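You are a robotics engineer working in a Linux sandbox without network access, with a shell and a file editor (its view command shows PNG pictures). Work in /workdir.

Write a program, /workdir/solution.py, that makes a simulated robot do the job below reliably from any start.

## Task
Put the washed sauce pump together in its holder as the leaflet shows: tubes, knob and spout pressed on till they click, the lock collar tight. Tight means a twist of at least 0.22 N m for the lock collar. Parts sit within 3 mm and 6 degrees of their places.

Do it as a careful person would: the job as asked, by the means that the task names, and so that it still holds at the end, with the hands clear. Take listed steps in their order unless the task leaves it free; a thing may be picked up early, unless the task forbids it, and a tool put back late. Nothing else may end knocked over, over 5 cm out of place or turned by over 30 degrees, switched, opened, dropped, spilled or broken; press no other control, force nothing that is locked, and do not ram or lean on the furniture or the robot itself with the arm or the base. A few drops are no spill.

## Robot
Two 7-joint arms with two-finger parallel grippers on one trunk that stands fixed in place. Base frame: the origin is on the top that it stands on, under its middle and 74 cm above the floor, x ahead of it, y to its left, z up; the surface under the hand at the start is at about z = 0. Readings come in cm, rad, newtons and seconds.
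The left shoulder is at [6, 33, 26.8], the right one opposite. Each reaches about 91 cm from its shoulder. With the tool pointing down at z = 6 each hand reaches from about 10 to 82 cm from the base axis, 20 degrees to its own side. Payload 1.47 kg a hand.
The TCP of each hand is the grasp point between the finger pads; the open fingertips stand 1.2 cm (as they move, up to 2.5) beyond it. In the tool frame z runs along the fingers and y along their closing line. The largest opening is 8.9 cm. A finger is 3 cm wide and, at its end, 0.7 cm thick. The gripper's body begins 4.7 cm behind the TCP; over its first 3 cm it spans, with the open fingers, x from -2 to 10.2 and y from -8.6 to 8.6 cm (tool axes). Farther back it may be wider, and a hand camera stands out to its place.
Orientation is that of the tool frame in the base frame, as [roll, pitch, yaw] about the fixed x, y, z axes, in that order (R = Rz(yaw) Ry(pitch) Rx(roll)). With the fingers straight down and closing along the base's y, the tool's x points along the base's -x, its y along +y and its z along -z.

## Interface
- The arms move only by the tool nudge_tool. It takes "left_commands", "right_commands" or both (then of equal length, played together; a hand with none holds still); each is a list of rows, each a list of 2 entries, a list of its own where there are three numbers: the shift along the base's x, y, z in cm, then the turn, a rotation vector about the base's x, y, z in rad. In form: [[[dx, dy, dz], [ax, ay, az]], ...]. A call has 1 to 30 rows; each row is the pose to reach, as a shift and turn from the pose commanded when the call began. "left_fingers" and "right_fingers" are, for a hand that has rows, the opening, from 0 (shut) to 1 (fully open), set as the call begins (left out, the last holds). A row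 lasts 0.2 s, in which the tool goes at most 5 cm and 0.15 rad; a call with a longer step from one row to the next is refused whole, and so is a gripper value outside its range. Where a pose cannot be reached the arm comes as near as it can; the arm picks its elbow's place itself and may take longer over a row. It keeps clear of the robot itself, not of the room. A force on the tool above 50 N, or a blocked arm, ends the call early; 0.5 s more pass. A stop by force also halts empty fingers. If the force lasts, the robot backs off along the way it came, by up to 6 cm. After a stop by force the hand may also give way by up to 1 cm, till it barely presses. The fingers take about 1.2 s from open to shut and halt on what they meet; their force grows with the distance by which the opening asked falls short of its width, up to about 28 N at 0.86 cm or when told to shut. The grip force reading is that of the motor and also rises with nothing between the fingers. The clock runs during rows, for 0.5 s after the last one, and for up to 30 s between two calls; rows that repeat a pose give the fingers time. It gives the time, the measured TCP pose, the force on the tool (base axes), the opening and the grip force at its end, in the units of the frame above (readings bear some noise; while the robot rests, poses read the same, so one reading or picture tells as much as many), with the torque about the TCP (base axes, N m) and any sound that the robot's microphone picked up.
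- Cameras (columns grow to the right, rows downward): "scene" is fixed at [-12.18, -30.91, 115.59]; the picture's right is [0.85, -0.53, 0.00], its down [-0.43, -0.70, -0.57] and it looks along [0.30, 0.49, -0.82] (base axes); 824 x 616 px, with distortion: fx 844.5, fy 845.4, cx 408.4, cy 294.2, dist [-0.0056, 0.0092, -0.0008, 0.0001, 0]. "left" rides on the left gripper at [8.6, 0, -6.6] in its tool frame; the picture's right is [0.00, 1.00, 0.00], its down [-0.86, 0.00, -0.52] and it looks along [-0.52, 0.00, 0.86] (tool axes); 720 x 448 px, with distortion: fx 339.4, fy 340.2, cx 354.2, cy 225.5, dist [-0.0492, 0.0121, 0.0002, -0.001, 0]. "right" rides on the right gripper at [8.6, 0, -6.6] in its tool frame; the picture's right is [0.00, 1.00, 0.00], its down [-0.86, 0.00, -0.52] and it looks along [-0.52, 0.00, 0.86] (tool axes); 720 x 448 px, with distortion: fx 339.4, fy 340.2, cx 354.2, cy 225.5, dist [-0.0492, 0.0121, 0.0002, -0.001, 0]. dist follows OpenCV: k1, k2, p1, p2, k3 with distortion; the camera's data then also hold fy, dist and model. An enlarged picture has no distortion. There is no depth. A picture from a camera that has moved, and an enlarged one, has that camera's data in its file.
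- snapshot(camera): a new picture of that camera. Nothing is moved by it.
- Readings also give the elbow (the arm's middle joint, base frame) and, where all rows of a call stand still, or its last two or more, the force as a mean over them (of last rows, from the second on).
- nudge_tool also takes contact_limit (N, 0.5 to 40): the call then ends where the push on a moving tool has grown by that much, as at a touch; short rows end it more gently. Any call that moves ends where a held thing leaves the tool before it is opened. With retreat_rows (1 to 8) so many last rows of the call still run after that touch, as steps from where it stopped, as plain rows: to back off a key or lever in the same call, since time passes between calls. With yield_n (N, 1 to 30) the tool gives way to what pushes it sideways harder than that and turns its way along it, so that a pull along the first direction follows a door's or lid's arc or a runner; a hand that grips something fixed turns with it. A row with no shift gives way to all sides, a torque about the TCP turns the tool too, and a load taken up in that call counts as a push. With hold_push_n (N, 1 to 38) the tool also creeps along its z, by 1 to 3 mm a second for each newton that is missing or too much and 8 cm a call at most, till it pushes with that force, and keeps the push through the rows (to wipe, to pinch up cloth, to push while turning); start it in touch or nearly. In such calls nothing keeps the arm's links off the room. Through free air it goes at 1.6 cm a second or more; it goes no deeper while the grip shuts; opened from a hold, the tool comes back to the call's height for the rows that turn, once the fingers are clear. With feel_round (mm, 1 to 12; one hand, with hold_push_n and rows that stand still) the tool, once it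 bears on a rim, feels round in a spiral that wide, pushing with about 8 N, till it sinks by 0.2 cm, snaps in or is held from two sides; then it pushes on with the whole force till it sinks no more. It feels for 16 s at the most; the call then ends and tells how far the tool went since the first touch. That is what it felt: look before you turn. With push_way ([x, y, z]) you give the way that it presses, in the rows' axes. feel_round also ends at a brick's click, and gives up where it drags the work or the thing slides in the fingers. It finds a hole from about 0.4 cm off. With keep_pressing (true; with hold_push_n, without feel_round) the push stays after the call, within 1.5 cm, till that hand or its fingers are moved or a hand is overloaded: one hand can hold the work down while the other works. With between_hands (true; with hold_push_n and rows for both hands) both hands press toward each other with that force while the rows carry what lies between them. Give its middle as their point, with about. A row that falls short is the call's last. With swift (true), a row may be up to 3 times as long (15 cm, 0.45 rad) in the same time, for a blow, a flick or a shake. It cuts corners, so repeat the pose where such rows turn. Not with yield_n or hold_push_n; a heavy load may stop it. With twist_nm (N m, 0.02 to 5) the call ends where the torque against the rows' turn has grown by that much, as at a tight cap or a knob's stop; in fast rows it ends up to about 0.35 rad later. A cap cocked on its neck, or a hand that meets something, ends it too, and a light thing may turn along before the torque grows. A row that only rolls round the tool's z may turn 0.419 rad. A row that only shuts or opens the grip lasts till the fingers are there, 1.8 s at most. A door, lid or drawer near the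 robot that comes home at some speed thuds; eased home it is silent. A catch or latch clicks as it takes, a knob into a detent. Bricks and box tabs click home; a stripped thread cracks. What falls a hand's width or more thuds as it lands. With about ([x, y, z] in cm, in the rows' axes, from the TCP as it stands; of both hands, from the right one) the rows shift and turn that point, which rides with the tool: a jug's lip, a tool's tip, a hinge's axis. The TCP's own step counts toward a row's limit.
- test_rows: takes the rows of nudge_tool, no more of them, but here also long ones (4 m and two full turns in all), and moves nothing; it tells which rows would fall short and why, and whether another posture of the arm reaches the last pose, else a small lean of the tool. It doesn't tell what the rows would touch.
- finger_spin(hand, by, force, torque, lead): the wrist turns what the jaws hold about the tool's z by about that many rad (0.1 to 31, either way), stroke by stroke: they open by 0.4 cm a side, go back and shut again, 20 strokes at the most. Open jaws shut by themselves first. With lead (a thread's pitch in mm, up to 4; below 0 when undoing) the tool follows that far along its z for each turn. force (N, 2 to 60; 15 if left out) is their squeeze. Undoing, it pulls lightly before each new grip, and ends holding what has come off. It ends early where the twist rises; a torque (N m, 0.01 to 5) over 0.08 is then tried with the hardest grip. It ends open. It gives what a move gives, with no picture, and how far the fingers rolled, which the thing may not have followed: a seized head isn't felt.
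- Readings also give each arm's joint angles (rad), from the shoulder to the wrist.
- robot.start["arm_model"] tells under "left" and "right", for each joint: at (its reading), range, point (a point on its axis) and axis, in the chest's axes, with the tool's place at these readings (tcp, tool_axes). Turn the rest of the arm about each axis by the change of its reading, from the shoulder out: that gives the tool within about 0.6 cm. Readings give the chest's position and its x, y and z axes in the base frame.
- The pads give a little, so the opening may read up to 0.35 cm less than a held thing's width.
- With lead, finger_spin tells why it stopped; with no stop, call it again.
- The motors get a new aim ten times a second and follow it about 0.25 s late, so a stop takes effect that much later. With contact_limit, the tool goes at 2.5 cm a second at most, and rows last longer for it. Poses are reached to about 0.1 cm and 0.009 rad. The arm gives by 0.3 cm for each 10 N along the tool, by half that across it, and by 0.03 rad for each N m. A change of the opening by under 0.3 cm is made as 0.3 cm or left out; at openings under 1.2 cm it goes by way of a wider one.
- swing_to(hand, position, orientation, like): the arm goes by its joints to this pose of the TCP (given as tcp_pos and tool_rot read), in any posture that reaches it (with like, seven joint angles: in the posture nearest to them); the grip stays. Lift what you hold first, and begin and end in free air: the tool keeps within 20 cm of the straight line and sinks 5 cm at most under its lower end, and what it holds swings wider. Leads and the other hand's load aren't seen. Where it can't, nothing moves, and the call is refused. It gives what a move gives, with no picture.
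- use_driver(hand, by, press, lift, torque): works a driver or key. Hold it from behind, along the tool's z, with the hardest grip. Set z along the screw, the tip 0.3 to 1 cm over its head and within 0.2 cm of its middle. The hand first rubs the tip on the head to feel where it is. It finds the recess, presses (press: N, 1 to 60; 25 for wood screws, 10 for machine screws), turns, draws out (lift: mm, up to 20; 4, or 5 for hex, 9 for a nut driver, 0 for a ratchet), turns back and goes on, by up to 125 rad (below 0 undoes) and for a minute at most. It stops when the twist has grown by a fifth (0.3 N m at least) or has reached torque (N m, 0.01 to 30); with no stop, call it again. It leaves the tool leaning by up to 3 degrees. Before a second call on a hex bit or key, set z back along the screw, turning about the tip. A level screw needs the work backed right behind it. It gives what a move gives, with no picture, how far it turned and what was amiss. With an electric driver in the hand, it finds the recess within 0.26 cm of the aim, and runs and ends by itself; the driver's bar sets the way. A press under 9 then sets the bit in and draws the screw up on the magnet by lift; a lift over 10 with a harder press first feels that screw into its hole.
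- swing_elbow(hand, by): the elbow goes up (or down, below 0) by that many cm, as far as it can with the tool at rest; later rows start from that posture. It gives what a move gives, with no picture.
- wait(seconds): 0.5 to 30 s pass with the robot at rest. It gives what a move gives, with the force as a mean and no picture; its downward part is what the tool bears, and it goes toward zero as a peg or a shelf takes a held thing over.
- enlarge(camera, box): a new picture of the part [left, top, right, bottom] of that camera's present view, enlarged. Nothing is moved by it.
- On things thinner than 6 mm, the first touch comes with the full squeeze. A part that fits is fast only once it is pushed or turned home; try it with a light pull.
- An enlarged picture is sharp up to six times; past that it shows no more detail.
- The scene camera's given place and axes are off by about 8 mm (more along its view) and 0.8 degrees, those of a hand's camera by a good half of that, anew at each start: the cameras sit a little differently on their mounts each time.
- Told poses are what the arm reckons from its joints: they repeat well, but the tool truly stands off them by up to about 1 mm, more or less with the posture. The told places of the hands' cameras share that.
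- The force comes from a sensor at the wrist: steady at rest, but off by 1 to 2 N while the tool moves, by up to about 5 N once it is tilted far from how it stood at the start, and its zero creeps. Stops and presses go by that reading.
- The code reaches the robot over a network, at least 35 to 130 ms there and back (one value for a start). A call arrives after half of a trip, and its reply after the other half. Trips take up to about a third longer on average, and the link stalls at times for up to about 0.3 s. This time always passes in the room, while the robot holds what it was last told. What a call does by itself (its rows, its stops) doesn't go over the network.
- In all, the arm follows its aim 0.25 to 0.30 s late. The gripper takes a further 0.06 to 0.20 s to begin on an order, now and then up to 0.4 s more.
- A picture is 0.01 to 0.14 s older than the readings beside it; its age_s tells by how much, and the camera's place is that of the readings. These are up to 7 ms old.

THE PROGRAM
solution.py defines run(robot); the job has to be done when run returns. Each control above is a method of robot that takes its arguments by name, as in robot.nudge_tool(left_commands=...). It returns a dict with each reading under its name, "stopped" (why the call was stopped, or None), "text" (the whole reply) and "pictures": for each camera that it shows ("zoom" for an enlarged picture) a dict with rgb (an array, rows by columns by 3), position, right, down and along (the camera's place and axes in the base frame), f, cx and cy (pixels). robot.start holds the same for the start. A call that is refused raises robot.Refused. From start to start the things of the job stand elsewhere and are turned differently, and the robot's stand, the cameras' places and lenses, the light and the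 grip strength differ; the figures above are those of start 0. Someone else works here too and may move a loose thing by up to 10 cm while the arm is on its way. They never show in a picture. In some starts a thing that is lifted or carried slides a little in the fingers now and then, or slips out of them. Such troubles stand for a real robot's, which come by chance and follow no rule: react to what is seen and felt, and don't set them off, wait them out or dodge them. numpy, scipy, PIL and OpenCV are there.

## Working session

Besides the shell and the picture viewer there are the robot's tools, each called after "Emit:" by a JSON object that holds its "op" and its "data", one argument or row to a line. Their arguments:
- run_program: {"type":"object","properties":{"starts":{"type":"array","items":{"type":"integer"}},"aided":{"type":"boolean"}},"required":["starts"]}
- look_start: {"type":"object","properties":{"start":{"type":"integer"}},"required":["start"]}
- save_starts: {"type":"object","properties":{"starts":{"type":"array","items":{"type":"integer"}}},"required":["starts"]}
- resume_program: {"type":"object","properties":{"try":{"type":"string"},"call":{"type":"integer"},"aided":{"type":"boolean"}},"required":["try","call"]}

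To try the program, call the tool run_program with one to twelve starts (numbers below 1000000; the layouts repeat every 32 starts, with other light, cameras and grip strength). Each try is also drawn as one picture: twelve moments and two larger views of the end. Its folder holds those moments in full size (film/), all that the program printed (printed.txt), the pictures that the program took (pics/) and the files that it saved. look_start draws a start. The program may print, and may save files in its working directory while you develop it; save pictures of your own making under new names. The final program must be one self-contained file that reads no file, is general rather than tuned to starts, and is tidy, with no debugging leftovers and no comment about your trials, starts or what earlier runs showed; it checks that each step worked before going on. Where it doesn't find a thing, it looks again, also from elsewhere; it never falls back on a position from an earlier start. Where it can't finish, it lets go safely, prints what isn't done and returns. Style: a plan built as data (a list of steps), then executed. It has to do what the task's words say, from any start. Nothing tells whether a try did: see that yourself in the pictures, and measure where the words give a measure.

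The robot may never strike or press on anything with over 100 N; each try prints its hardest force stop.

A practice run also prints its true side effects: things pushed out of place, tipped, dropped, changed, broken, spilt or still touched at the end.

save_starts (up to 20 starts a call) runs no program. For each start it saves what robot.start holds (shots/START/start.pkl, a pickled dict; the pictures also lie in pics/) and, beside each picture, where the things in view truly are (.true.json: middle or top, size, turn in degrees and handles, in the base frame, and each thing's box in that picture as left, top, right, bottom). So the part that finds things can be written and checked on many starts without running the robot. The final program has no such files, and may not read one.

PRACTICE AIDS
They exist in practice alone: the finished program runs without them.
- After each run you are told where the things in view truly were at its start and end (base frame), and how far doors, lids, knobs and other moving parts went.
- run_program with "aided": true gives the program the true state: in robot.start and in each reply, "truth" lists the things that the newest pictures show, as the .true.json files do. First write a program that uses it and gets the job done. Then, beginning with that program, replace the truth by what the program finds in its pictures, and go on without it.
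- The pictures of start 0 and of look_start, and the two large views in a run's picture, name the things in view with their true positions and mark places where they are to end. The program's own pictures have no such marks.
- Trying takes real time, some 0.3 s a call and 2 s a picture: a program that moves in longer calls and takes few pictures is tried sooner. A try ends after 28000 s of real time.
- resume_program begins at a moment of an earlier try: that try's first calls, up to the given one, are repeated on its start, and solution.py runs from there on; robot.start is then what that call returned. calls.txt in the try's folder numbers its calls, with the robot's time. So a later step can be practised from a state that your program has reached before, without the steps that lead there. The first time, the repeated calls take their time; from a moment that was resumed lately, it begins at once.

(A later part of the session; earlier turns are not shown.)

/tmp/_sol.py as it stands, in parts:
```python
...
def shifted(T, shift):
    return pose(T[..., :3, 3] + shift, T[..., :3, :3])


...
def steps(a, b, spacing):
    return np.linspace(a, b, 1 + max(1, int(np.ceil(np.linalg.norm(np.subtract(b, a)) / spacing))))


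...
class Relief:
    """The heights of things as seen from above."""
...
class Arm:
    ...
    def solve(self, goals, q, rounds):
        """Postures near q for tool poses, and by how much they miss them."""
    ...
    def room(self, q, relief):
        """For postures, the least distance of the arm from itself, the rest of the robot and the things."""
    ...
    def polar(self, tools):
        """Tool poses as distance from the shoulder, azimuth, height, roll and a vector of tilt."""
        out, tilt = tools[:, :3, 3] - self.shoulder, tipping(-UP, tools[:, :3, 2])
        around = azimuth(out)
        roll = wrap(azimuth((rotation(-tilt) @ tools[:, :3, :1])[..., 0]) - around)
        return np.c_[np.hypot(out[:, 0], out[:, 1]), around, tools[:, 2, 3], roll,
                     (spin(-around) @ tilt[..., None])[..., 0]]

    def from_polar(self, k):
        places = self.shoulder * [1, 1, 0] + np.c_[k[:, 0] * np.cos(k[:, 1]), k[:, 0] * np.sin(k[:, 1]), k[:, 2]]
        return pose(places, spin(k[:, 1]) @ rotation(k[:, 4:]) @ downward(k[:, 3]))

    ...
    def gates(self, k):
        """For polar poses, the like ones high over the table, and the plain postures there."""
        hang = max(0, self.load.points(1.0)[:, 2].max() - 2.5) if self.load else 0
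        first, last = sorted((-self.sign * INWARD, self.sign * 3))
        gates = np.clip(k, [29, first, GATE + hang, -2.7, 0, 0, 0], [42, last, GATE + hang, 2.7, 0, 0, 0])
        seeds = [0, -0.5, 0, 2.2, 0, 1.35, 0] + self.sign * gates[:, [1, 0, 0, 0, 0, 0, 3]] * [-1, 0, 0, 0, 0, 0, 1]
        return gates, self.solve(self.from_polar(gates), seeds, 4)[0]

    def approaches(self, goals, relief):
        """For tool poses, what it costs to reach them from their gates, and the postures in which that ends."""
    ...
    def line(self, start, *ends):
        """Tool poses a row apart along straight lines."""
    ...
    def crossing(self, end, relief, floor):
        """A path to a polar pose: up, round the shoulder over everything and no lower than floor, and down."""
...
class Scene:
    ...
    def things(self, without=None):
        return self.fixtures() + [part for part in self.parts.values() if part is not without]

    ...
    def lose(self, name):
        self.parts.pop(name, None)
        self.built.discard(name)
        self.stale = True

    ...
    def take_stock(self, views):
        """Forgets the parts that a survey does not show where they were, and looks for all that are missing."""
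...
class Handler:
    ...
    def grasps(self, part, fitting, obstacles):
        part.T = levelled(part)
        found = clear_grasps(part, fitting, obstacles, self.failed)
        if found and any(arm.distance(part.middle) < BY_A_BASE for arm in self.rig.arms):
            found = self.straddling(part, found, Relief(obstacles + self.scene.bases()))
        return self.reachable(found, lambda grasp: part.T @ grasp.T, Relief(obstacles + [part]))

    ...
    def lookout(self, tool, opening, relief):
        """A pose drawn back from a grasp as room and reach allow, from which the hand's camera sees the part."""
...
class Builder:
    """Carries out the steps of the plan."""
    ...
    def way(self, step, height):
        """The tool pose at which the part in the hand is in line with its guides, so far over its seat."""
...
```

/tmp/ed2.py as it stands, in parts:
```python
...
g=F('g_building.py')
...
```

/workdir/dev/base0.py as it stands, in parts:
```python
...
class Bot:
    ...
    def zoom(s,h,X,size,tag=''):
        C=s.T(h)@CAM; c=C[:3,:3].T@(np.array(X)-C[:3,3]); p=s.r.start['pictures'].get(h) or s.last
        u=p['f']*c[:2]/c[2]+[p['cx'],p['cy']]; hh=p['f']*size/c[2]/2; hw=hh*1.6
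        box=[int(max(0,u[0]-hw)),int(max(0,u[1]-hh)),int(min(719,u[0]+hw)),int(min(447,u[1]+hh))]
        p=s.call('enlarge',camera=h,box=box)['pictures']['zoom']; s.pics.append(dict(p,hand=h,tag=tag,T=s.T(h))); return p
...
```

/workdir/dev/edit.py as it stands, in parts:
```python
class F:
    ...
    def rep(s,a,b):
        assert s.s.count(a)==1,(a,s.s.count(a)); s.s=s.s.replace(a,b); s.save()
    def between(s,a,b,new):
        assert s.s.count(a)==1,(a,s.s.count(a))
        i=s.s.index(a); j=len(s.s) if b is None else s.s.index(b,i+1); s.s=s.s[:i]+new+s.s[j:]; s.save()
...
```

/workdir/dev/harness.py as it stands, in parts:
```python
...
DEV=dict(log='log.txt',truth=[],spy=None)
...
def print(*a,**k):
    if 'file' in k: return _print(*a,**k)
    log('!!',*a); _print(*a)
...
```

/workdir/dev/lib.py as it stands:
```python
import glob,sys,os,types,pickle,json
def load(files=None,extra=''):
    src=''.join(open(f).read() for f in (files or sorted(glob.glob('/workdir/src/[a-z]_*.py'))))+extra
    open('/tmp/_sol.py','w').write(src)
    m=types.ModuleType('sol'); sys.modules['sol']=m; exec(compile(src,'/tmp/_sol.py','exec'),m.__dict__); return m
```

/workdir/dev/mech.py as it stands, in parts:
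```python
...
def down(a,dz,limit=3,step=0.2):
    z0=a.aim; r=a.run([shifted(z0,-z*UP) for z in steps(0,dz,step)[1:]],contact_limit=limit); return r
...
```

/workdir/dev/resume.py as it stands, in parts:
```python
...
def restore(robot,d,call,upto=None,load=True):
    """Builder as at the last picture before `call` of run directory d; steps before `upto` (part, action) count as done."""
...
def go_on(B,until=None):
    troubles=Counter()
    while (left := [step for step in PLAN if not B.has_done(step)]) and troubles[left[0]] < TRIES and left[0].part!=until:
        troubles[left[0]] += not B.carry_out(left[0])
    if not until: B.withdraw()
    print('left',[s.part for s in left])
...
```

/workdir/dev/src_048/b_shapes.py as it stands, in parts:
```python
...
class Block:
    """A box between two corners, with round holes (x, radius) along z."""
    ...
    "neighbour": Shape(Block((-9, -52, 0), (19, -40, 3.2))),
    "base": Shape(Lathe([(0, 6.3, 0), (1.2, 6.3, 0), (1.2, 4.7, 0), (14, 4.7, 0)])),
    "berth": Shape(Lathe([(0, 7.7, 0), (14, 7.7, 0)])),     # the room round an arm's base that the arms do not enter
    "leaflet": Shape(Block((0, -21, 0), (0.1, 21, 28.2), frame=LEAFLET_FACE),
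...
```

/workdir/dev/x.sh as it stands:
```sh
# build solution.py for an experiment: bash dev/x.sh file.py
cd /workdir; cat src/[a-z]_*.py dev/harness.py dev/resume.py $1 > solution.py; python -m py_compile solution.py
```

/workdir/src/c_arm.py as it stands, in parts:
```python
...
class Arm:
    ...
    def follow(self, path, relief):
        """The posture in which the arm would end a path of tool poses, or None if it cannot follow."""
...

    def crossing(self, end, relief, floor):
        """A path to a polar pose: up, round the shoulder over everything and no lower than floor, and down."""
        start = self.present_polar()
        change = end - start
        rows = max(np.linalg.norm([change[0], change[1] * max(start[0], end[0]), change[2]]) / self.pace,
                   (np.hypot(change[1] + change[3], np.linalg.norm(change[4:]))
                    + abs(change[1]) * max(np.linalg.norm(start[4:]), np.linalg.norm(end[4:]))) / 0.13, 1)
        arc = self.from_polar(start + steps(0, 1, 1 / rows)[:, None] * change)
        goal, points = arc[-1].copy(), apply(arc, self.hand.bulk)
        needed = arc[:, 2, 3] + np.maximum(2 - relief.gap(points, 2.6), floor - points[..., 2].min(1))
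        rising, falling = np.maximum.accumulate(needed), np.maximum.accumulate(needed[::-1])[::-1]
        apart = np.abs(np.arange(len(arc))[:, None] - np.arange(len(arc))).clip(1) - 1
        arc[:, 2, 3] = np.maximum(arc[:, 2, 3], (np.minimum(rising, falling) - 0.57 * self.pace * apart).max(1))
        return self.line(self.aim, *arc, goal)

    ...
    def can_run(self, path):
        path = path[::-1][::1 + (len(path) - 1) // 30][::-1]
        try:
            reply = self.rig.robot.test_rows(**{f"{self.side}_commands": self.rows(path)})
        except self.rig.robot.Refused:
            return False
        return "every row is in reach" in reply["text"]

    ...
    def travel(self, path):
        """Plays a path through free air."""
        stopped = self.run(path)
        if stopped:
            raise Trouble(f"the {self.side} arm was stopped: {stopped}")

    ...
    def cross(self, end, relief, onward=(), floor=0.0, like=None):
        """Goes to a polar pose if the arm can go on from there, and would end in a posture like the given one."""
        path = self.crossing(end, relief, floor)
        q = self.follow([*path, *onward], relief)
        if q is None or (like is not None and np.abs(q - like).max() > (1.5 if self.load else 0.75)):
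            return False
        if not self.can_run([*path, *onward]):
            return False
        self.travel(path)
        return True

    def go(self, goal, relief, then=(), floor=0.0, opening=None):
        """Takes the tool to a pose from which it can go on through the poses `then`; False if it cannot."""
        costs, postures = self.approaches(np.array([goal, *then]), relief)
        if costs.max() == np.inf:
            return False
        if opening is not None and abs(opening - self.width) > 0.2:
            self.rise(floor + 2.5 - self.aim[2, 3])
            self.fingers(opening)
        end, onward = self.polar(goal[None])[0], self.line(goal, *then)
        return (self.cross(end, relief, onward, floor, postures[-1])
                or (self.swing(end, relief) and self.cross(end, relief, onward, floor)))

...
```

View /tmp/m.png

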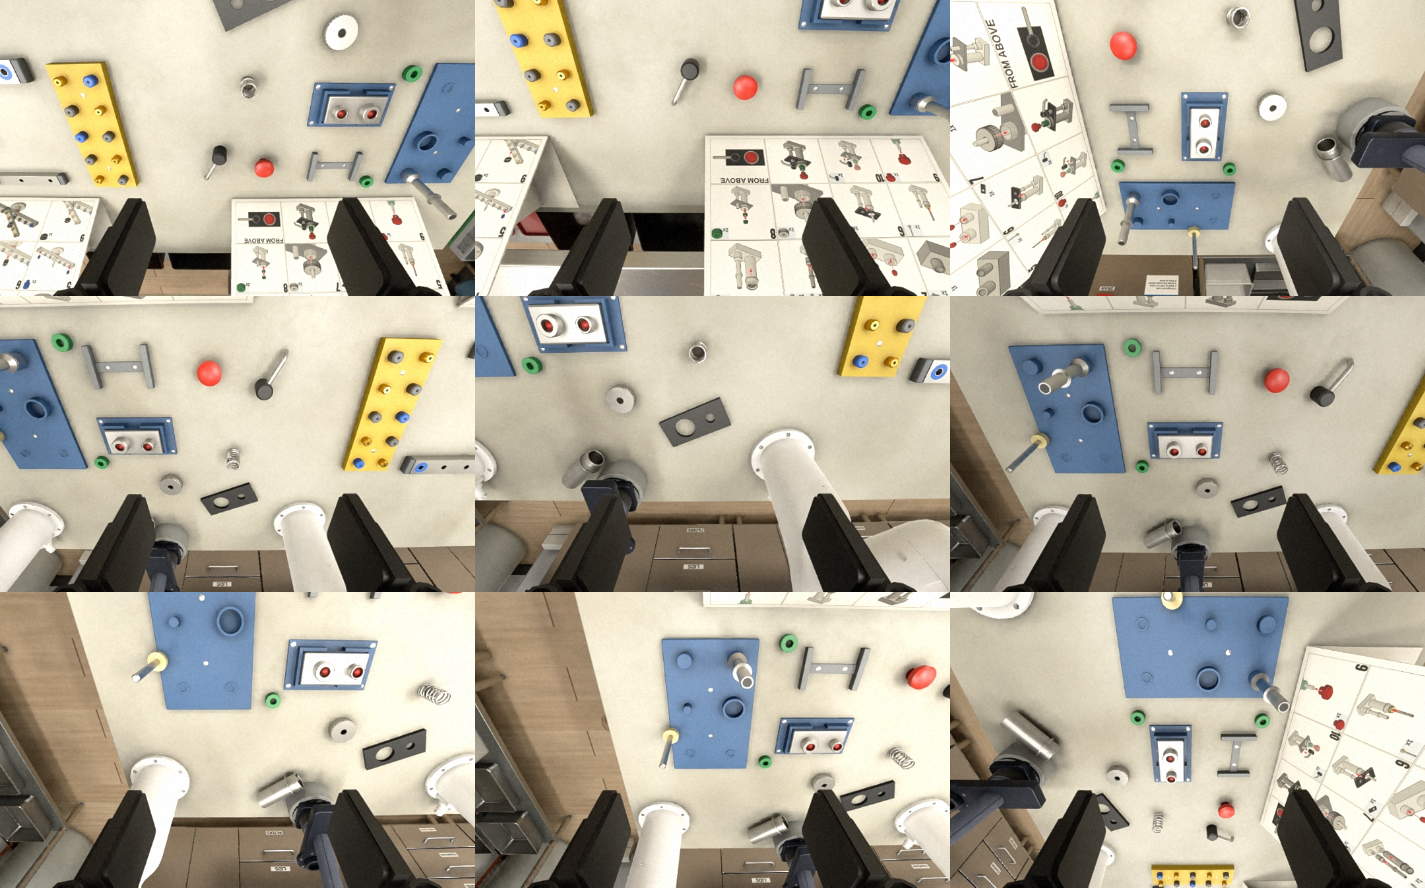

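```bash
cd /workdir; cat > /tmp/d237b.py <<'E'
import sys; sys.path.insert(0,'dev')
import lib,rec,numpy as np,itertools,time
np.set_printoptions(precision=2,suppress=True,linewidth=200)
S=lib.load(); R=rec.Run('runs/050_start237',S)
ns=[n for n in sorted(R.states) if 7<n<=117]
views=[R.at(n)[1] for n in ns[12:]]
B,v,truth=R.at(117); sc=B.scene; H=B.handler; sc.unfound['barrel']=1; sc.take_stock(views)
arm=H.arm
p=sc.parts['barrel']; print(p.middle,p.T[:3,2]); relief=S.Relief(sc.things()); ob=sc.things(without=p)
for c,gr in itertools.islice(H.grasps(p,False,ob),12):
    tool=p.T@gr.T; lo=H.lookout(tool,gr.opening,relief)
    costs,q=arm.approaches(np.array([lo,S.shifted(tool,2.5*S.UP),tool]),relief)
    print(f'{c:.1f}',tool[:3,3],'z',tool[:3,2],'x',tool[:3,0],costs,arm.room(q,relief),q[-1])
    if costs.max()==np.inf: continue
    end=arm.polar(lo[None])[0]; (g,),(q0,)=arm.gates(end[None])
    B.rig.readings['left_joint angles']=q0; arm.aim=arm.from_polar(g[None])[0]; B.rig.readings['left_grip_width']=gr.opening
    path=[*arm.crossing(end,relief,12),*arm.line(lo,S.shifted(tool,2.5*S.UP),tool)]
    passed=[q0]; ms=[]
    for goal in path:
        q,m=arm.solve(goal[None],passed[-1][None],4); ms.append(m[0]); passed.append(q[0])
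    print('   miss',np.array(ms),'\n   room',arm.room(np.array(passed),relief).round(1),'\n   z',np.array(path)[:,2,3].round(0),'jump',np.abs(np.diff(passed,axis=0)).max())
E
python /tmp/d237b.py
```

```text
[4.16 7.11 2.05] [ 0.65 -0.76  0.05]
13.7 [ 0.75 10.34  3.7 ] z [ 0.39 -0.07 -0.92] x [-0.57  0.77 -0.3 ] [1.07 1.42 1.55] [3.04 2.83 2.64] [ 1.37 -0.35  0.79  2.99 -0.25  0.57 -1.7 ]
   miss [0. 0. 0. 0. 0. 0. 0. 0. 0. 0. 0. 0. 0. 0.] 
   room [ 6.7  6.7  6.7  6.7  5.   2.  -0.5 -0.4  1.2  3.3  3.2  3.   2.9  2.8  2.6] 
   z [30. 27. 25. 22. 20. 17. 16. 16. 15. 13. 10.  8.  6.  4.] jump 0.1268058178266509
15.6 [ 0.84 10.16  3.9 ] z [ 0.52 -0.27 -0.81] x [-0.45  0.72 -0.53] [1.15 2.19 2.66] [3.28 1.88 1.04] [ 1.24 -0.48  1.18  3.03 -0.33  0.52 -1.44]
   miss [0. 0. 0. 0. 0. 0. 0. 0. 0. 0. 0. 0. 0. 0. 0. 0. 0.] 
   room [ 6.7  6.7  6.7  6.7  6.6  4.5  2.3  0.4 -0.4  0.4  1.9  3.8  5.   4.1  3.2  2.6  1.7  0.8] 
   z [30. 28. 26. 24. 23. 21. 19. 17. 16. 16. 16. 16. 13. 10.  8.  6.  4.] jump 0.1979981752565414
15.6 [ 0.84 10.16  3.9 ] z [ 0.52 -0.27 -0.81] x [ 0.45 -0.72  0.53] [2.07 2.69 2.76] [1.75 1.04 0.88] [ 1.24 -0.48  1.18  3.03 -0.33  0.52  1.7 ]
   miss [0. 0. 0. 0. 0. 0. 0. 0. 0. 0. 0. 0. 0. 0. 0. 0. 0.] 
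   room [ 6.7  6.7  6.7  6.7  6.7  4.5  2.3  0.4 -0.4  0.4  1.9  2.3  2.4  2.1  1.7  1.5  1.   0.8] 
   z [30. 28. 26. 24. 23. 21. 19. 17. 16. 16. 16. 16. 13. 10.  8.  6.  4.] jump 0.19792138941059312
16.5 [0.96 9.9  4.2 ] z [ 0.52 -0.27 -0.81] x [-0.45  0.72 -0.53] [1.08 2.08 2.57] [3.37 2.04 1.19] [ 1.25 -0.49  1.16  3.03 -0.32  0.53 -1.46]
   miss [0. 0. 0. 0. 0. 0. 0. 0. 0. 0. 0. 0. 0. 0. 0. 0.] 
   room [ 6.7  6.7  6.7  6.7  6.4  3.6  1.4 -0.3 -0.   1.4  3.4  5.1  4.1  3.3  2.7  1.9  1. ] 
   z [30. 28. 26. 24. 22. 20. 18. 16. 16. 16. 16. 13. 10.  8.  7.  4.] jump 0.19008202472577018
```

```bash
cd /workdir; cat > /tmp/ed.py <<'E'
import sys; sys.path.insert(0,'dev')
from edit import F
c=F('c_arm.py')
c.rep('''    def crossing(self, end, relief, floor):
        """A path to a polar pose: up, round the shoulder over everything and no lower than floor, and down."""''',
'''    def crossing(self, end, relief, floor, bend):
        """A path to a polar pose: up, round the shoulder over everything and no lower than floor, and down.

        With a bend, the hand keeps so much nearer to its shoulder on the way."""''')
c.rep('''        arc = self.from_polar(start + steps(0, 1, 1 / rows)[:, None] * change)
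''','''        shares = steps(0, 1, 1 / rows)[:, None]
        arc = self.from_polar(start + shares * change - bend * np.sin(np.pi * shares) * np.eye(7)[0])
''')
c.between('''        path = self.crossing(end, relief, floor)''','''    def go(self''','''        for bend in (0, 3, 6):
            path = self.crossing(end, relief, floor, bend)
            if (q := self.follow([*path, *onward], relief)) is not None:
                break
        else:
            return False
        if like is not None and np.abs(q - like).max() > (1.5 if self.load else 0.75):
            return False
        if not self.can_run([*path, *onward]):
            return False
        self.travel(path)
        return True

''')
E
python /tmp/ed.py; sed -i 's/    path=\[\*arm.crossing(end,relief,12)/    for bend in (3,6):\n      path=[*arm.crossing(end,relief,12,bend)/; s/^    passed=\[q0\]/      passed=[q0]/; s/^    for goal in path:/      for goal in path:/; s/^    print(.   miss/      print('"'"'   miss/' /tmp/d237b.py; python /tmp/d237b.py; cat src/d_vision.py | sed -n '/^def rests/,$p'
```

```text
[4.16 7.11 2.05] [ 0.65 -0.76  0.05]
13.7 [ 0.75 10.34  3.7 ] z [ 0.39 -0.07 -0.92] x [-0.57  0.77 -0.3 ] [1.07 1.42 1.55] [3.04 2.83 2.64] [ 1.37 -0.35  0.79  2.99 -0.25  0.57 -1.7 ]
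   miss [0. 0. 0. 0. 0. 0. 0. 0. 0. 0. 0. 0. 0. 0. 0. 0.] 
   room [6.7 6.7 6.7 6.7 6.7 6.7 5.4 3.4 1.8 1.8 2.4 3.3 3.2 3.  2.9 2.8 2.6] 
   z [30. 29. 27. 26. 25. 22. 20. 17. 15. 15. 15. 13. 10.  8.  6.  4.] jump 0.12888176324650935
   miss [0. 0. 0. 0. 0. 0. 0. 0. 0. 0. 0. 0. 0. 0. 0. 0. 0.] 
   room [6.7 6.7 6.7 6.7 6.7 6.7 6.7 6.6 5.4 4.4 3.9 3.4 3.3 3.2 3.  2.9 2.8 2.6] 
   z [30. 29. 27. 26. 25. 24. 22. 20. 17. 15. 15. 15. 13. 10.  8.  6.  4.] jump 0.13108028723016596
15.6 [ 0.84 10.16  3.9 ] z [ 0.52 -0.27 -0.81] x [-0.45  0.72 -0.53] [1.15 2.19 2.66] [3.28 1.88 1.04] [ 1.24 -0.48  1.18  3.03 -0.33  0.52 -1.44]
   miss [0. 0. 0. 0. 0. 0. 0. 0. 0. 0. 0. 0. 0. 0. 0. 0. 0.] 
   room [6.7 6.7 6.7 6.7 6.7 5.1 3.7 2.6 2.2 2.8 3.5 4.4 4.9 3.9 3.1 2.4 1.5 0.6] 
   z [30. 28. 26. 24. 23. 21. 19. 17. 16. 16. 16. 16. 13. 10.  8.  6.  4.] jump 0.19280790137310388
   miss [0. 0. 0. 0. 0. 0. 0. 0. 0. 0. 0. 0. 0. 0. 0. 0. 0.] 
   room [6.7 6.7 6.7 6.7 6.7 6.4 5.7 5.2 4.9 4.5 4.5 4.6 4.8 3.8 2.9 2.1 1.2 0.3] 
   z [30. 28. 26. 24. 23. 21. 19. 17. 15. 15. 16. 16. 13. 10.  8.  6.  4.] jump 0.18571363076975111
15.6 [ 0.84 10.16  3.9 ] z [ 0.52 -0.27 -0.81] x [ 0.45 -0.72  0.53] [2.07 2.69 2.76] [1.75 1.04 0.88] [ 1.24 -0.48  1.18  3.03 -0.33  0.52  1.7 ]
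   miss [0. 0. 0. 0. 0. 0. 0. 0. 0. 0. 0. 0. 0. 0. 0. 0. 0.] 
   room [6.7 6.7 6.7 6.7 6.7 5.1 3.7 2.6 2.2 2.8 3.5 3.1 2.4 2.1 1.7 1.5 1.  0.6] 
   z [30. 28. 26. 24. 23. 21. 19. 17. 16. 16. 16. 16. 13. 10.  8.  6.  4.] jump 0.19273582301542658
   miss [0. 0. 0. 0. 0. 0. 0. 0. 0. 0. 0. 0. 0. 0. 0. 0. 0.] 
   room [6.7 6.7 6.7 6.7 6.7 6.4 5.7 5.2 4.9 4.5 4.5 3.8 2.4 2.1 1.7 1.5 1.  0.3] 
   z [30. 28. 26. 24. 23. 21. 19. 17. 15. 15. 16. 16. 13. 10.  8.  6.  4.] jump 0.18564739570769162
16.5 [0.96 9.9  4.2 ] z [ 0.52 -0.27 -0.81] x [-0.45  0.72 -0.53] [1.08 2.08 2.57] [3.37 2.04 1.19] [ 1.25 -0.49  1.16  3.03 -0.32  0.53 -1.46]
   miss [0. 0. 0. 0. 0. 0. 0. 0. 0. 0. 0. 0. 0. 0. 0. 0.] 
   room [6.7 6.7 6.7 6.7 6.6 4.5 3.1 2.2 2.4 3.1 4.1 4.9 4.  3.2 2.6 1.6 0.7] 
   z [30. 28. 26. 24. 22. 20. 18. 16. 16. 16. 16. 13. 10.  8.  7.  4.] jump 0.1853018487672513
   miss [0. 0. 0. 0. 0. 0. 0. 0. 0. 0. 0. 0. 0. 0. 0. 0. 0.] 
   room [6.7 6.7 6.7 6.7 6.7 6.7 6.  5.4 4.9 4.8 4.5 4.6 4.8 3.8 3.  2.3 1.3 0.4] 
   z [30. 29. 28. 26. 24. 22. 20. 18. 16. 16. 16. 16. 13. 10.  8.  7.  4.] jump 0.17874882172496598
def rests(kind):
    """The poses in which a part lies on the table, with the middle of its main solid over the origin."""
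    shape = SHAPES[kind]
    axes = Rotation.from_euler("xy", RESTS[kind], degrees=True).as_matrix()
    core = (shape.solids[0].low + shape.solids[0].high) / 2
    return pose(-(axes @ core) * [1, 1, 0] - apply(pose(axes=axes), shape.skin(0.3))[..., 2].min(1)[:, None] * UP, axes)


def match(shape, poses, views, tolerance, count, doubt=0.04):
    """How well the pictures show a shape at each of these poses (0 to 1); doubt weighs what is out of sight."""
    votes, middles = np.zeros((4, len(poses))), apply(poses, shape.middle[None])[:, 0]
    for view in views:
        u, v, _ = view.pixels(points := local(view.camera, middles))
        margin = 0.5 * shape.reach * view.f[0] / points[:, 2].clip(3)
        within = np.flatnonzero((points[:, 2] > 3) & (np.abs(np.c_[u, v] - view.size / 2)
                                                     < view.size / 2 + margin[:, None]).all(1))
        for chunk in np.array_split(within, 1 + len(within) * count // 30000) if len(within) else ():
            votes[:, chunk] += view.evidence(shape, poses[chunk], tolerance, count)
    doubt *= np.sqrt(len(views))
    colour = votes[2] / (votes[3] + doubt * 16) if shape.paints else 1
    count = min(count, shape.edge_count)
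    return votes[0] / (votes[1] + doubt * count) * (0.15 + 0.85 * colour ** 2)


def hints(colour, points, views):
    """For points, the share of the views that show that colour and an edge close by."""
    votes, seeing = np.zeros(len(points)), np.zeros(len(points))
    for view in views:
        u, v, seen = view.sample(seen_as := local(view.camera, points))
        width = view.f[0] / np.median(seen_as[seen, 2]) if seen.any() else 1
        near = cv2.dilate(view.colours[colour], np.ones((int(0.5 * width) + 1,) * 2))[v // 2, u // 2] / 255
        votes += seen * near * (view.edges[SLANTS, v, u] < min(250, 4 * 1.7 * width))
        seeing += seen
    return votes / (seeing + 0.2)


def distinct(kind, poses, scores, count, apart):
    """The best poses that differ from each other."""
    ends = {"ball": [], "ring": [], "spring": [], "cover": [(4, 0, 0)], "spout": [(4, 0, 0), (0, 0, 0)]}
    marks = apply(poses, np.array([SHAPES[kind].middle, *ends.get(kind, [(0, 0, 0)])])).reshape(len(poses), -1)
    chosen, left = [], np.argsort(-scores)[:100 * count]
    while len(left) and len(chosen) < count:
        chosen.append(left[0])
        left = left[np.linalg.norm(marks[left] - marks[left[0]], axis=1) > apart]
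    return poses[chosen]


def climb(kind, poses, rate, spread, freedom=np.ones(6)):
    """The few best poses that random steps, ever smaller, lead to from the best of these."""
    shape = SHAPES[kind]
    poses = distinct(kind, poses, rate(poses, 0.8 * spread, 36), 70, 2 * spread)
    freedom = freedom / np.repeat([1, max(0.8 * shape.reach, 2.5)], 3)
    for keep in (50, 36, 24, 16, 10, 7, 5, 4):
        twists = RANDOM.normal(size=(len(poses), 36, 6)) * RANDOM.uniform(0.2, 1.2, (len(poses), 36, 1))
        twists[:, 0] = 0
        tries = nudged(poses[:, None], spread * freedom * twists, apply(poses, shape.middle[None]))
        scores = rate(tries.reshape(-1, 4, 4), 0.7 * spread, 110).reshape(len(poses), -1)
        poses = distinct(kind, tries[np.arange(len(poses)), scores.argmax(1)], scores.max(1), keep, 0.8)
        spread *= 0.78
    return poses


def place_fixture(kind, views, middles, yaws, spread, blur):
    """The likeliest pose of a thing that stands flat on the table, in views that disagree by about blur."""
    def rate(poses, tolerance, count):
        return match(SHAPES[kind], poses, views, max(tolerance, blur), 2 * count, doubt=0.8)

    guesses = pose(middles[:, None], spin(yaws)).reshape(-1, 4, 4) @ pose(-SHAPES[kind].middle * [1, 1, 0])
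    poses = climb(kind, guesses, rate, spread, np.array([1, 1, 0, 0, 0, 1]))
    return Thing(kind, poses[0]), rate(poses[:1], blur, 200)[0]


def first_guesses(kind, views, region, reliefs):
    """Poses of a part, lying in each of its ways, wherever in the region the pictures hint at it."""
    shape, guesses = SHAPES[kind], []
    core = (shape.solids[0].low + shape.solids[0].high) / 2
    spots = region(np.clip(0.2 * shape.reach, 0.45, 1.0))
    tops = [relief.top(spots, 0.8).clip(None, 3)[:, None] for relief in reliefs]
    places = np.r_[spots + tops[0] * UP, (spots + tops[1] * UP)[(tops[1] > tops[0] + 0.3)[:, 0]]]
    for rest in rests(kind):
        likely = places[hints(shape.solids[0].colour, places + apply(rest, core[None]), views) > 0.5]
        turns = spin(ROUND if kind in ("cover", "spout") or 0.1 < lean(rest) < 3 else ROUND[:1])
        level = (pose(likely[:, None], turns) @ rest).reshape(-1, 4, 4)
        leaning = level[RANDOM.integers(len(level), size=min(8 * len(level), 6000))] if len(level) else level
        twists = RANDOM.normal((0, 0, 0.3, 0, 0, 0), (0.3, 0.3, 0.4, 0.35, 0.35, 0.1), (len(leaning), 6))
        guesses += [level, nudged(leaning, twists, apply(leaning, core[None])[:, 0])]
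    return np.concatenate(guesses)


def search(kind, views, region, fixed, others):
    """The likeliest place of a part in a region, and a score for it (0 to 1).

    fixed are the things that it may lie on but not under, others the rest of the known things."""
    shape, ground, everything = SHAPES[kind], Relief(fixed), Relief(fixed + others)
    hull = scatter(shape.skin(0.3), 40)
    inner = shape.middle + 0.8 * (hull - shape.middle)
    for view in views:
        view.draw(fixed + others)

    def rate(poses, tolerance, count):
        scores = match(shape, poses, views, tolerance, count)
        best = np.argsort(-scores)[:6000]
        points, middles = apply(poses[best], hull), apply(poses[best], shape.middle[None])[:, 0]
        sunk, afloat = -ground.gap(points, 0.1) - 0.2 - tolerance, everything.gap(points, 0.4) - 0.2
        faults = 0.06 * sunk.clip(0, 5) + 0.04 * afloat.clip(0)
        for other in others:
            apart = np.linalg.norm(middles - other.middle, axis=1)
            near = np.flatnonzero(apart < shape.reach + other.shape.reach)
            inside = other.shape.depth(local(other.T, apply(poses[best[near]], inner))) > -0.1
            faults[near] += 0.5 * inside.mean(1) + (apart[near] < 0.9) * (other.kind == kind)
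        rated = np.full(len(poses), -9.0)
        rated[best] = scores[best] - faults
        return rated

    guesses = first_guesses(kind, views, region, (ground, everything))
    if not len(guesses):
        return None, 0
    poses = climb(kind, guesses, rate, np.clip(0.15 * shape.reach, 0.45, 0.75))
    scores = rate(poses, 0.07, 300)
    things = [Thing(kind, T) for T in poses[scores >= scores.max() - 0.12]]
    qualities = np.array([refine(thing, views, everything, fixed + others) for thing in things])
    scores = (rate(np.array([thing.T for thing in things]), 0.06, 400) + qualities) / 2
    return things[scores.argmax()], scores.max()


def clash(thing, others):
    """How deep a thing reaches into others."""
    points = thing.points(0.3)
    return max(other.shape.depth(local(other.T, points)).max() for other in others)


def refine(thing, views, relief, others, span=0.2):
    """Fits a lying part to the pictures: flat on the table or the rack, unless they show it to be propped up."""
    free, turn = Thing(thing.kind, thing.T), 0.25 / max(thing.shape.reach, 2.5)
    best = fit(free, views, [span, span, 0.2, turn, turn, turn], span, others)
    sunk = -free.points(0.3)[:, 2].min()
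    if sunk > 0.1:
        sight = np.mean([view.camera[:3, 3] for view in views], 0) - free.middle
        free.T = shifted(free.T, sunk * (sight / sight[2] if len(views) == 1 else UP))
        best = fit(free, views, [span, span, 0, turn / 2, turn / 2, turn], span, others)
    if thing.kind == "ball":
        free.T = pose(free.middle - free.shape.middle)
    thing.T, ways = free.T, rests(thing.kind)
    up = free.T[2, :3]
    if thing.kind in ("cover", "spout"):
        ups = ways[:, 2, :3]
    else:
        ups = ways[:, 2, :3] @ spin(azimuth(-up)).T
    nearest = ups[np.argmax(ups @ up)]
    level = Thing(thing.kind, turned(free.T, tipping(free.T[:3, :3] @ nearest, UP), free.middle))
    lowest = level.points(0.3)[:, 2].min()
    floor = min((0, RACK), key=lambda z: abs(z - lowest))
    if abs(lowest - floor) < 0.45 and nearest @ up > 0.98:
        level.T = shifted(level.T, (floor - lowest) * UP)
        quality = fit(level, views, [span, span, 0, 0, 0, turn], span, others)
        points = level.points(0.3)
        likely = (np.abs(relief.top(points, 0.3) - floor).max() < 0.1
                  or np.abs(points - free.points(0.3))[:, 2].max() < 0.22)
        if (quality > best - (0.2 if likely else 0.05) and relief.gap(points, 0.1) < 0.9
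                and clash(level, others) < max(0.25, clash(free, others) + 0.1)):
            thing.T, best = level.T, quality
    thing.T = shifted(thing.T, max(0, -thing.points(0.3)[:, 2].min()) * UP)
    return best
```

```bash
cd /workdir; python - <<'E'
import pickle,glob,numpy as np,cv2
for s in range(128,160):
    f=pickle.load(open(f'dev/found/{s}.pkl','rb'))
    for n,(k,T) in f['parts'].items():
        p=T[:3,3]
        if p[0]<9: print(s,n,p.round(1),end='; ')
a=cv2.imread('runs/050_start237/pics/468_zoom.png'); 
fs=sorted(glob.glob('runs/050_start237/pics/*zoom.png')); print(fs)
b=cv2.imread(fs[-1])
cv2.imwrite('/tmp/m.png',np.hstack([cv2.resize(a,(640,400)),cv2.resize(b,(640,400))]))
E
```

```text
132 spout [ 8.  20.3  0. ]; 140 collar [  4.8 -13.5   0. ]; 141 ball 2 [ 3.5 10.7  0. ]; 144 ball 2 [ 8.6 21.9  0. ]; 149 ball 2 [8.1 9.6 0. ]; 150 collar [ 5.1 19.8  0. ]; 155 ring 2 [ 7.3 11.7  0. ]; ['runs/050_start237/pics/214_zoom.png', 'runs/050_start237/pics/468_zoom.png', 'runs/050_start237/pics/593_zoom.png']
```

View /tmp/m.png

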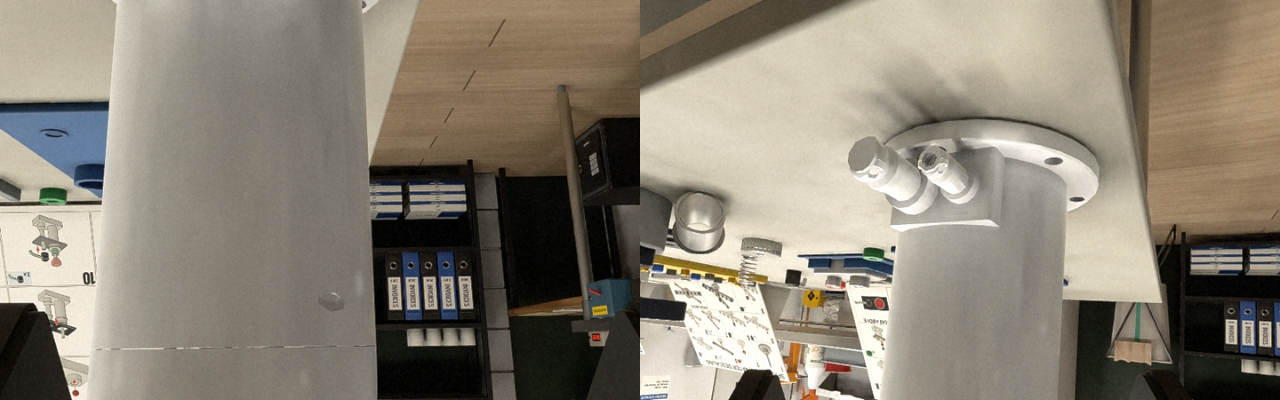

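```bash
cd /workdir; python - <<'E'
import sys; sys.path.insert(0,'dev')
from edit import F
F('b_shapes.py').rep('''(14, 4.7, 0)])),
    "berth"''','''(14, 4.7, 0)]),
                  Block((-10.5, -3.5, 0), (-4, 3.5, 6))),
    "berth"''')
E
cat > dev/x10.py <<'E'

_co=Builder.carry_out
def _capped(s,step):
    if DEV['spy'].n>250: raise SystemExit
    return _co(s,step)
Builder.carry_out=_capped
def run(robot):
    B=restore(robot,'048_start237',178,upto=('barrel','lay_ready')); B.scene.lose('barrel')
    try: go_on(B,until='plunger')
    except SystemExit: pass
E
bash dev/x.sh dev/x10.py
```

```text
(no output)
```

Emit:
{"op": "resume_program", "data": {
  "try": "048_start237",
  "call": 178,
  "aided": true
}}

```text
start 237: the program ran to its end; ended at 562 s after 226 calls; force stops 0; side effects: none; picture: runs/051_start237/film.png
truly, at the start (base frame, cm): valve ball middle [3.4, 10.8, 0.7], turned 164.0 degrees; valve ball middle [42.8, -6.6, 0.7], turned 149.0 degrees; return spring middle [34.1, -6.5, 2.4], turned 85.0 degrees; plunger middle [31.1, 28.8, 5.8], turned 109.0 degrees; pump cover middle [53.5, 33.5, 0.4], turned -79.0 degrees; portion ring middle [24.2, 10.3, 0.6], turned -98.0 degrees; portion ring middle [46.9, 9.5, 0.6], turned 173.0 degrees; pump barrel middle [14.1, 12.6, 2.1], turned -145.0 degrees; outlet tube middle [44.5, 17.5, 6.8], turned -90.0 degrees; lock collar middle [18.4, -3.3, 0.9], turned -70.0 degrees; red knob middle [42.3, -13.0, 1.5], turned -143.0 degrees; swivel spout middle [42.0, -23.0, 1.6], turned -28.0 degrees; sauce pump leaflet middle [61.4, 1.5, 13.3], turned -90.0 degrees; valve foot middle [30.0, 1.5, 2.3], turned -90.0 degrees
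truly, at the end (base frame, cm): valve ball middle [30.0, -1.6, 3.3], turned 14.0 degrees; valve ball middle [30.0, 3.4, 3.3], turned -31.0 degrees; return spring middle [26.2, -16.7, 2.3], turned -179.0 degrees; plunger middle [31.1, 28.8, 5.8], turned 109.0 degrees; pump cover middle [13.5, -15.7, 0.4], turned -67.0 degrees; portion ring middle [24.2, 10.3, 0.6], turned -98.0 degrees; portion ring middle [46.9, 9.5, 0.6], turned 173.0 degrees; pump barrel middle [21.1, -11.6, 5.0], turned 160.0 degrees; outlet tube middle [44.5, 17.5, 6.8], turned -90.0 degrees; lock collar middle [18.4, -3.3, 0.9], turned -70.0 degrees; red knob middle [42.3, -13.0, 1.5], turned -143.0 degrees; swivel spout middle [42.0, -23.0, 1.6], turned -28.0 degrees; valve foot middle [30.0, 1.5, 2.3], turned -90.0 degrees; blue drive jet middle [25.0, -41.5, 1.8], turned -90.0 degrees; brass rinse nozzle middle [30.0, -41.5, 1.8], turned -90.0 degrees; grey wash jet middle [35.0, -41.5, 1.8], turned -90.0 degrees
lay ready (barrel): the barrel left the fingers
left ['plunger', 'spring', 'tube', 'collar', 'ring 1', 'ring 2', 'knob', 'spout', 'barrel', 'tube', 'spring', 'plunger', 'cover', 'collar', 'ring 1', 'ring 2', 'knob', 'spout', 'spout']
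```

```bash
cd /workdir; sed -i "s/B=restore.*/B=restore(robot,'048_start239',172,upto=('cover','lay_ready')); B.scene.lose('cover')/; s/until='plunger'/until='barrel'/" dev/x10.py; bash dev/x.sh dev/x10.py; grep "APPROACH\|!!\|SEARCH" runs/051_start237/log.txt | cut -c1-150
```

```text
  SEARCH barrel 0.40 [4.16 7.09 2.06] lean 87.0 err [ 0.06 -0.11 -0.04] tilt 87
  SEARCH barrel 0.40 [4.18 7.11 2.06] lean 87.0 err [ 0.08 -0.09 -0.04] tilt 87
  APPROACH barrel False w 3.6 open 5.4 tilt 23
  APPROACH barrel False w 3.6 open 5.6 tilt 3
!! lay ready (barrel): the barrel left the fingers
  SEARCH barrel 0.59 [ 27.46 -26.11   2.06] lean 87.0 err [ 0.16 -0.01 -0.04] tilt 87
  APPROACH barrel False w 3.6 open 5.6 tilt 27
!! left ['plunger', 'spring', 'tube', 'collar', 'ring 1', 'ring 2', 'knob', 'spout', 'barrel', 'tube', 'spring', 'plunger', 'cover', 'collar', 'ring 1
```

Emit:
{"op": "resume_program", "data": {
  "try": "048_start239",
  "call": 172,
  "aided": true
}}

```text
start 239: the program ran to its end; ended at 660 s after 321 calls; force stops 0; side effects: sp lid on the floor; picture: runs/052_start239/film.png
truly, at the start (base frame, cm): valve ball middle [38.4, 65.8, 0.7], turned 77.0 degrees; valve ball middle [13.2, 53.5, 0.7], turned 86.0 degrees; return spring middle [16.7, 28.3, 2.3], turned 108.0 degrees; plunger middle [25.4, 37.1, 1.0], turned 133.0 degrees; pump cover middle [47.2, 37.3, 1.3], turned -88.0 degrees; portion ring middle [36.4, 18.6, 0.6], turned 5.0 degrees; pump barrel middle [35.7, 32.8, 2.0], turned -173.0 degrees; outlet tube middle [44.5, 47.5, 6.8], turned -90.0 degrees; lock collar middle [23.5, 12.9, 0.9], turned 133.0 degrees; red knob middle [18.7, -3.1, 1.5], turned -113.0 degrees; swivel spout middle [41.4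, 7.6, 1.6], turned 161.0 degrees; sauce pump leaflet middle [61.4, 31.5, 13.3], turned -90.0 degrees; valve foot middle [30.0, 31.5, 2.3], turned -90.0 degrees; brass rinse nozzle middle [40.0, -11.5, 1.8], turned -90.0 degrees; grey wash jet middle [35.0, -11.5, 1.8], turned -90.0 degrees; grey wash jet middle [45.0, -11.5, 1.8], turned -90.0 degrees
truly, at the end (base frame, cm): 
lay ready (cover): the cover was not found
lay ready (cover): the cover was not found
lay ready (cover): the cover was not found
```

```bash
cd /workdir; grep -v "snapshot\|shown .* views 1[0-9]" runs/052_start239/log.txt | awk '!($1>=3 && $1<=58)' | cut -c1-200 | head -70
```

```text
== lay_ready cover call 1 cpu 1
2 t276 nul 7  p 15.55 61.8 29.5 r -3.14 0.384 2.658 F 0.0 0.0 -0.8 M 0.0 -0.02 0.0 w 2.11  
  SEARCH cover 0.24 [-5.31 27.6   5.83] lean 28.3 err [-18.61 -29.8  -20.97] tilt 0
62 t348 nul 15  p 54.07 63.63 30.96 r -3.142 0.001 -3.138 F 0.1 0.1 0.5 M -0.01 0.03 0.01 w 8.84  
66 t352 nul 9  p 34.03 65.59 31.01 r 3.141 0.0 2.354 F -0.1 -0.2 -0.4 M 0.03 -0.01 0.0 w 8.84  
70 t356 nul 9  p 16.05 61.58 31.02 r 3.14 -0.002 -3.138 F 0.0 -0.2 -0.2 M 0.04 0.0 0.0 w 8.84  
74 t360 nul 9  p 30.23 48.81 31.03 r 3.14 -0.003 2.358 F -0.4 0.1 -0.2 M -0.02 -0.05 0.0 w 8.84  
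78 t368 nul 30  p 32.21 20.77 31.03 r -3.138 0.002 -1.356 F 0.1 0.2 -0.5 M -0.02 0.01 0.0 w 8.84  
79 t372 nul 15  p 23.34 9.83 31.01 r 3.14 0.0 3.138 F 0.0 -0.2 -0.3 M 0.03 0.02 0.01 w 8.84  
83 t376 nul 9  p 30.09 -0.38 30.98 r 3.138 -0.003 -2.36 F -0.4 0.1 -0.3 M -0.01 -0.05 0.0 w 8.84  
87 t380 nul 9  p 50.12 -2.4 30.91 r 3.14 -0.003 -2.355 F 0.0 0.1 -0.3 M -0.02 0.0 0.0 w 8.84  
91 t385 nul 15  p 52.06 5.61 30.97 r 3.14 -0.004 -0.785 F -0.2 0.3 -0.3 M -0.05 -0.02 0.01 w 8.84  
95 t389 nul 9  p 34.03 -0.38 30.98 r 3.138 0.002 0.002 F 0.1 -0.1 -0.2 M 0.01 0.01 0.0 w 8.84  
99 t393 nul 9  p 25.19 11.3 30.95 r -3.14 -0.002 -0.784 F 0.0 0.1 -0.5 M -0.02 0.01 0.0 w 8.84  
103 t398 nul 15  p 38.01 41.64 30.97 r 3.138 -0.003 0.785 F 0.1 -0.2 -0.4 M 0.03 0.01 0.0 w 8.84  
107 t402 nul 10  p 50.02 61.63 31.03 r 3.14 0.0 0.783 F 0.0 0.0 -0.2 M 0.0 0.0 0.0 w 8.84  
  SEARCH cover 0.20 [30.01 31.34  3.16] lean 11.5 err [ 16.71 -26.06 -23.64] tilt 0
!! lay ready (cover): the cover was not found
== lay_ready cover call 109 cpu 10
111 t411 nul 21  p 46.06 59.53 31.0 r 3.142 0.0 3.141 F -0.3 0.2 -0.5 M -0.03 -0.04 0.0 w 8.84  
115 t415 nul 9  p 26.58 53.42 31.0 r 3.14 0.002 3.141 F -0.1 0.2 -0.3 M -0.02 -0.02 0.0 w 8.84  
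119 t418 nul 3  p 26.52 53.41 29.99 r 3.142 0.0 3.141 F -0.3 0.2 -0.4 M -0.03 -0.03 0.01 w 8.84  
120 t425 swl 0  p 34.87 30.79 30.01 r 3.138 -0.002 -2.774 F -0.3 0.5 -0.3 M -0.07 -0.03 0.01 w 8.84  
122 t426 nul 3  p 34.89 30.81 30.99 r 3.138 -0.002 -2.774 F -0.2 0.2 -0.4 M -0.03 -0.03 0.01 w 8.84  
126 t430 nul 9  p 25.02 11.17 30.99 r 3.14 0.0 3.14 F -0.3 0.2 -0.5 M -0.04 -0.04 0.0 w 8.84  
130 t434 nul 9  p 46.12 3.57 30.99 r 3.14 -0.002 3.14 F -0.4 0.2 -0.2 M -0.03 -0.06 0.01 w 8.84  
134 t439 nul 15  p 33.08 21.58 30.97 r 3.141 -0.002 -1.569 F 0.0 0.3 -0.3 M -0.06 0.0 0.0 w 8.84  
138 t442 nul 3  p 33.08 21.64 30.02 r 3.141 0.0 -1.571 F -0.3 0.3 -0.4 M -0.04 -0.04 0.01 w 8.84  
139 t445 swl 0  p 42.51 12.15 29.98 r 3.14 0.0 0.002 F -0.5 0.2 -0.4 M -0.03 -0.06 0.0 w 8.84  
141 t446 nul 3  p 43.49 11.6 30.96 r 3.14 0.0 0.0 F -0.5 0.1 -0.1 M -0.02 -0.06 0.01 w 8.84  
145 t450 nul 9  p 24.02 10.34 30.99 r 3.14 0.0 0.0 F 0.1 0.1 -0.2 M -0.01 0.02 0.01 w 8.84  
149 t454 nul 12  p 43.47 31.63 31.0 r 3.14 0.0 0.0 F -0.2 0.2 -0.4 M -0.04 -0.04 0.01 w 8.84  
153 t457 nul 3  p 43.49 31.6 30.04 r 3.14 0.0 0.0 F -0.3 0.2 -0.3 M -0.04 -0.03 0.01 w 8.84  
154 t460 swl 0  p 25.55 54.35 29.99 r -3.138 -0.004 -0.004 F 0.0 0.2 -0.1 M -0.04 0.03 0.01 w 8.84  
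156 t461 nul 3  p 25.58 54.31 30.99 r -3.138 -0.002 -0.004 F -0.5 0.4 -0.3 M -0.07 -0.06 0.01 w 8.84  
160 t465 nul 8  p 43.51 51.57 30.95 r -3.138 -0.002 -0.005 F -0.2 0.2 -0.2 M -0.04 -0.02 0.01 w 8.84  
164 t470 nul 15  p 33.04 49.58 31.03 r -3.14 0.0 1.569 F -0.3 0.4 -0.4 M -0.07 -0.04 0.01 w 8.84  
  SEARCH cover 0.21 [29.96 31.5   3.32] lean 15.3 err [ 16.66 -25.9  -23.48] tilt 0
168 t477 nul 15  p 54.08 63.57 30.96 r -3.141 0.004 -3.138 F -0.2 0.4 -0.1 M -0.06 -0.02 0.0 w 8.84  
172 t481 nul 9  p 34.09 65.61 30.96 r 3.136 0.0 2.356 F 0.0 0.5 -0.5 M -0.07 0.01 0.01 w 8.84  
176 t485 nul 9  p 16.08 61.56 30.98 r 3.138 0.0 3.142 F -0.1 0.7 -0.2 M -0.11 -0.01 0.01 w 8.84  
180 t489 nul 9  p 30.25 48.81 30.97 r -3.14 0.002 2.358 F -0.6 0.5 -0.4 M -0.08 -0.08 0.01 w 8.84  
184 t497 nul 30  p 32.24 20.76 31.01 r -3.14 -0.003 -1.354 F -0.4 0.5 -0.4 M -0.08 -0.04 0.01 w 8.84  
185 t501 nul 15  p 23.37 9.86 30.98 r -3.14 0.004 3.141 F -0.2 0.4 -0.5 M -0.07 -0.02 0.01 w 8.84  
189 t505 nul 9  p 30.11 -0.41 31.01 r 3.139 -0.002 -2.353 F 0.1 0.3 -0.4 M -0.04 0.02 0.01 w 8.84  
193 t509 nul 9  p 50.11 -2.37 30.95 r 3.14 -0.003 -2.354 F -0.6 0.6 -0.4 M -0.11 -0.08 0.01 w 8.84  
197 t514 nul 15  p 52.11 5.6 30.97 r 3.14 0.0 -0.785 F -0.2 0.2 -0.3 M -0.04 -0.02 0.01 w 8.84  
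201 t518 nul 9  p 34.0 -0.37 31.01 r 3.14 0.002 0.002 F -0.2 0.2 -0.6 M -0.03 -0.02 0.01 w 8.84  
205 t522 nul 9  p 25.16 11.31 30.91 r -3.138 0.002 -0.783 F -0.5 0.4 -0.3 M -0.06 -0.07 0.0 w 8.84  
209 t527 nul 15  p 38.0 41.62 30.99 r 3.14 0.003 0.786 F -0.6 0.5 -0.2 M -0.08 -0.08 0.01 w 8.84  
213 t531 nul 10  p 50.11 61.58 30.97 r 3.14 0.001 0.784 F -0.5 0.5 -0.3 M -0.07 -0.06 0.0 w 8.84  
  SEARCH cover 0.23 [-6.54 29.62  5.44] lean 29.9 err [-19.84 -27.78 -21.36] tilt 0
!! lay ready (cover): the cover was not found
== lay_ready cover call 215 cpu 17
217 t539 nul 21  p 46.04 59.56 30.99 r -3.14 0.0 -3.14 F -0.4 0.5 -0.5 M -0.08 -0.05 0.01 w 8.84  
221 t543 nul 9  p 26.49 53.43 31.01 r -3.141 0.002 3.141 F -0.5 0.5 -0.3 M -0.09 -0.07 0.01 w 8.84  
225 t546 nul 3  p 26.59 53.43 30.03 r -3.14 0.0 3.141 F -0.7 0.5 -0.7 M -0.07 -0.09 0.0 w 8.84  
226 t552 swl 0  p 34.9 30.82 30.01 r 3.14 0.003 -2.773 F -0.3 0.3 -0.2 M -0.05 -0.03 0.0 w 8.84  
228 t554 nul 3  p 34.91 30.83 31.04 r 3.14 0.003 -2.773 F -0.5 0.4 -0.7 M -0.07 -0.05 0.0 w 8.84  
232 t558 nul 9  p 25.02 11.15 30.98 r 3.138 0.002 -3.138 F -0.6 0.6 -0.4 M -0.08 -0.08 0.0 w 8.84  
236 t562 nul 9  p 46.12 3.58 31.0 r 3.14 0.0 -3.138 F -0.1 0.1 -0.6 M -0.03 -0.01 0.01 w 8.84  
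240 t567 nul 15  p 33.01 21.64 30.95 r 3.141 0.0 -1.569 F -0.9 0.6 -0.3 M -0.08 -0.11 0.01 w 8.84  
244 t569 nul 3  p 33.09 21.59 29.99 r 3.14 0.0 -1.571 F -0.3 0.4 -0.5 M -0.06 -0.02 0.01 w 8.84  
245 t572 swl 0  p 42.49 12.13 30.02 r -3.14 -0.002 0.003 F -0.3 0.5 -0.3 M -0.09 -0.04 0.0 w 8.84  
247 t574 nul 3  p 43.46 11.65 31.04 r -3.14 0.0 0.003 F -0.3 0.4 -0.6 M -0.08 -0.03 0.0 w 8.84  
251 t578 nul 9  p 24.02 10.33 31.01 r -3.14 -0.002 0.003 F -0.3 0.3 -0.4 M -0.05 -0.04 0.01 w 8.84  
255 t582 nul 12  p 43.47 31.59 30.96 r -3.142 0.0 0.002 F -0.5 0.0 -0.6 M -0.01 -0.07 0.01 w 8.84  
259 t585 nul 3  p 43.44 31.63 29.99 r -3.142 0.0 0.002 F -0.5 0.3 -0.5 M -0.05 -0.05 0.01 w 8.84  
260 t587 swl 0  p 25.61 54.34 29.96 r 3.14 -0.005 -0.004 F -0.1 0.5 -0.5 M -0.07 -0.01 0.01 w 8.84  
262 t588 nul 3  p 25.62 54.36 30.95 r -3.142 -0.005 -0.004 F -0.5 0.5 -0.6 M -0.08 -0.06 0.0 w 8.84  
```

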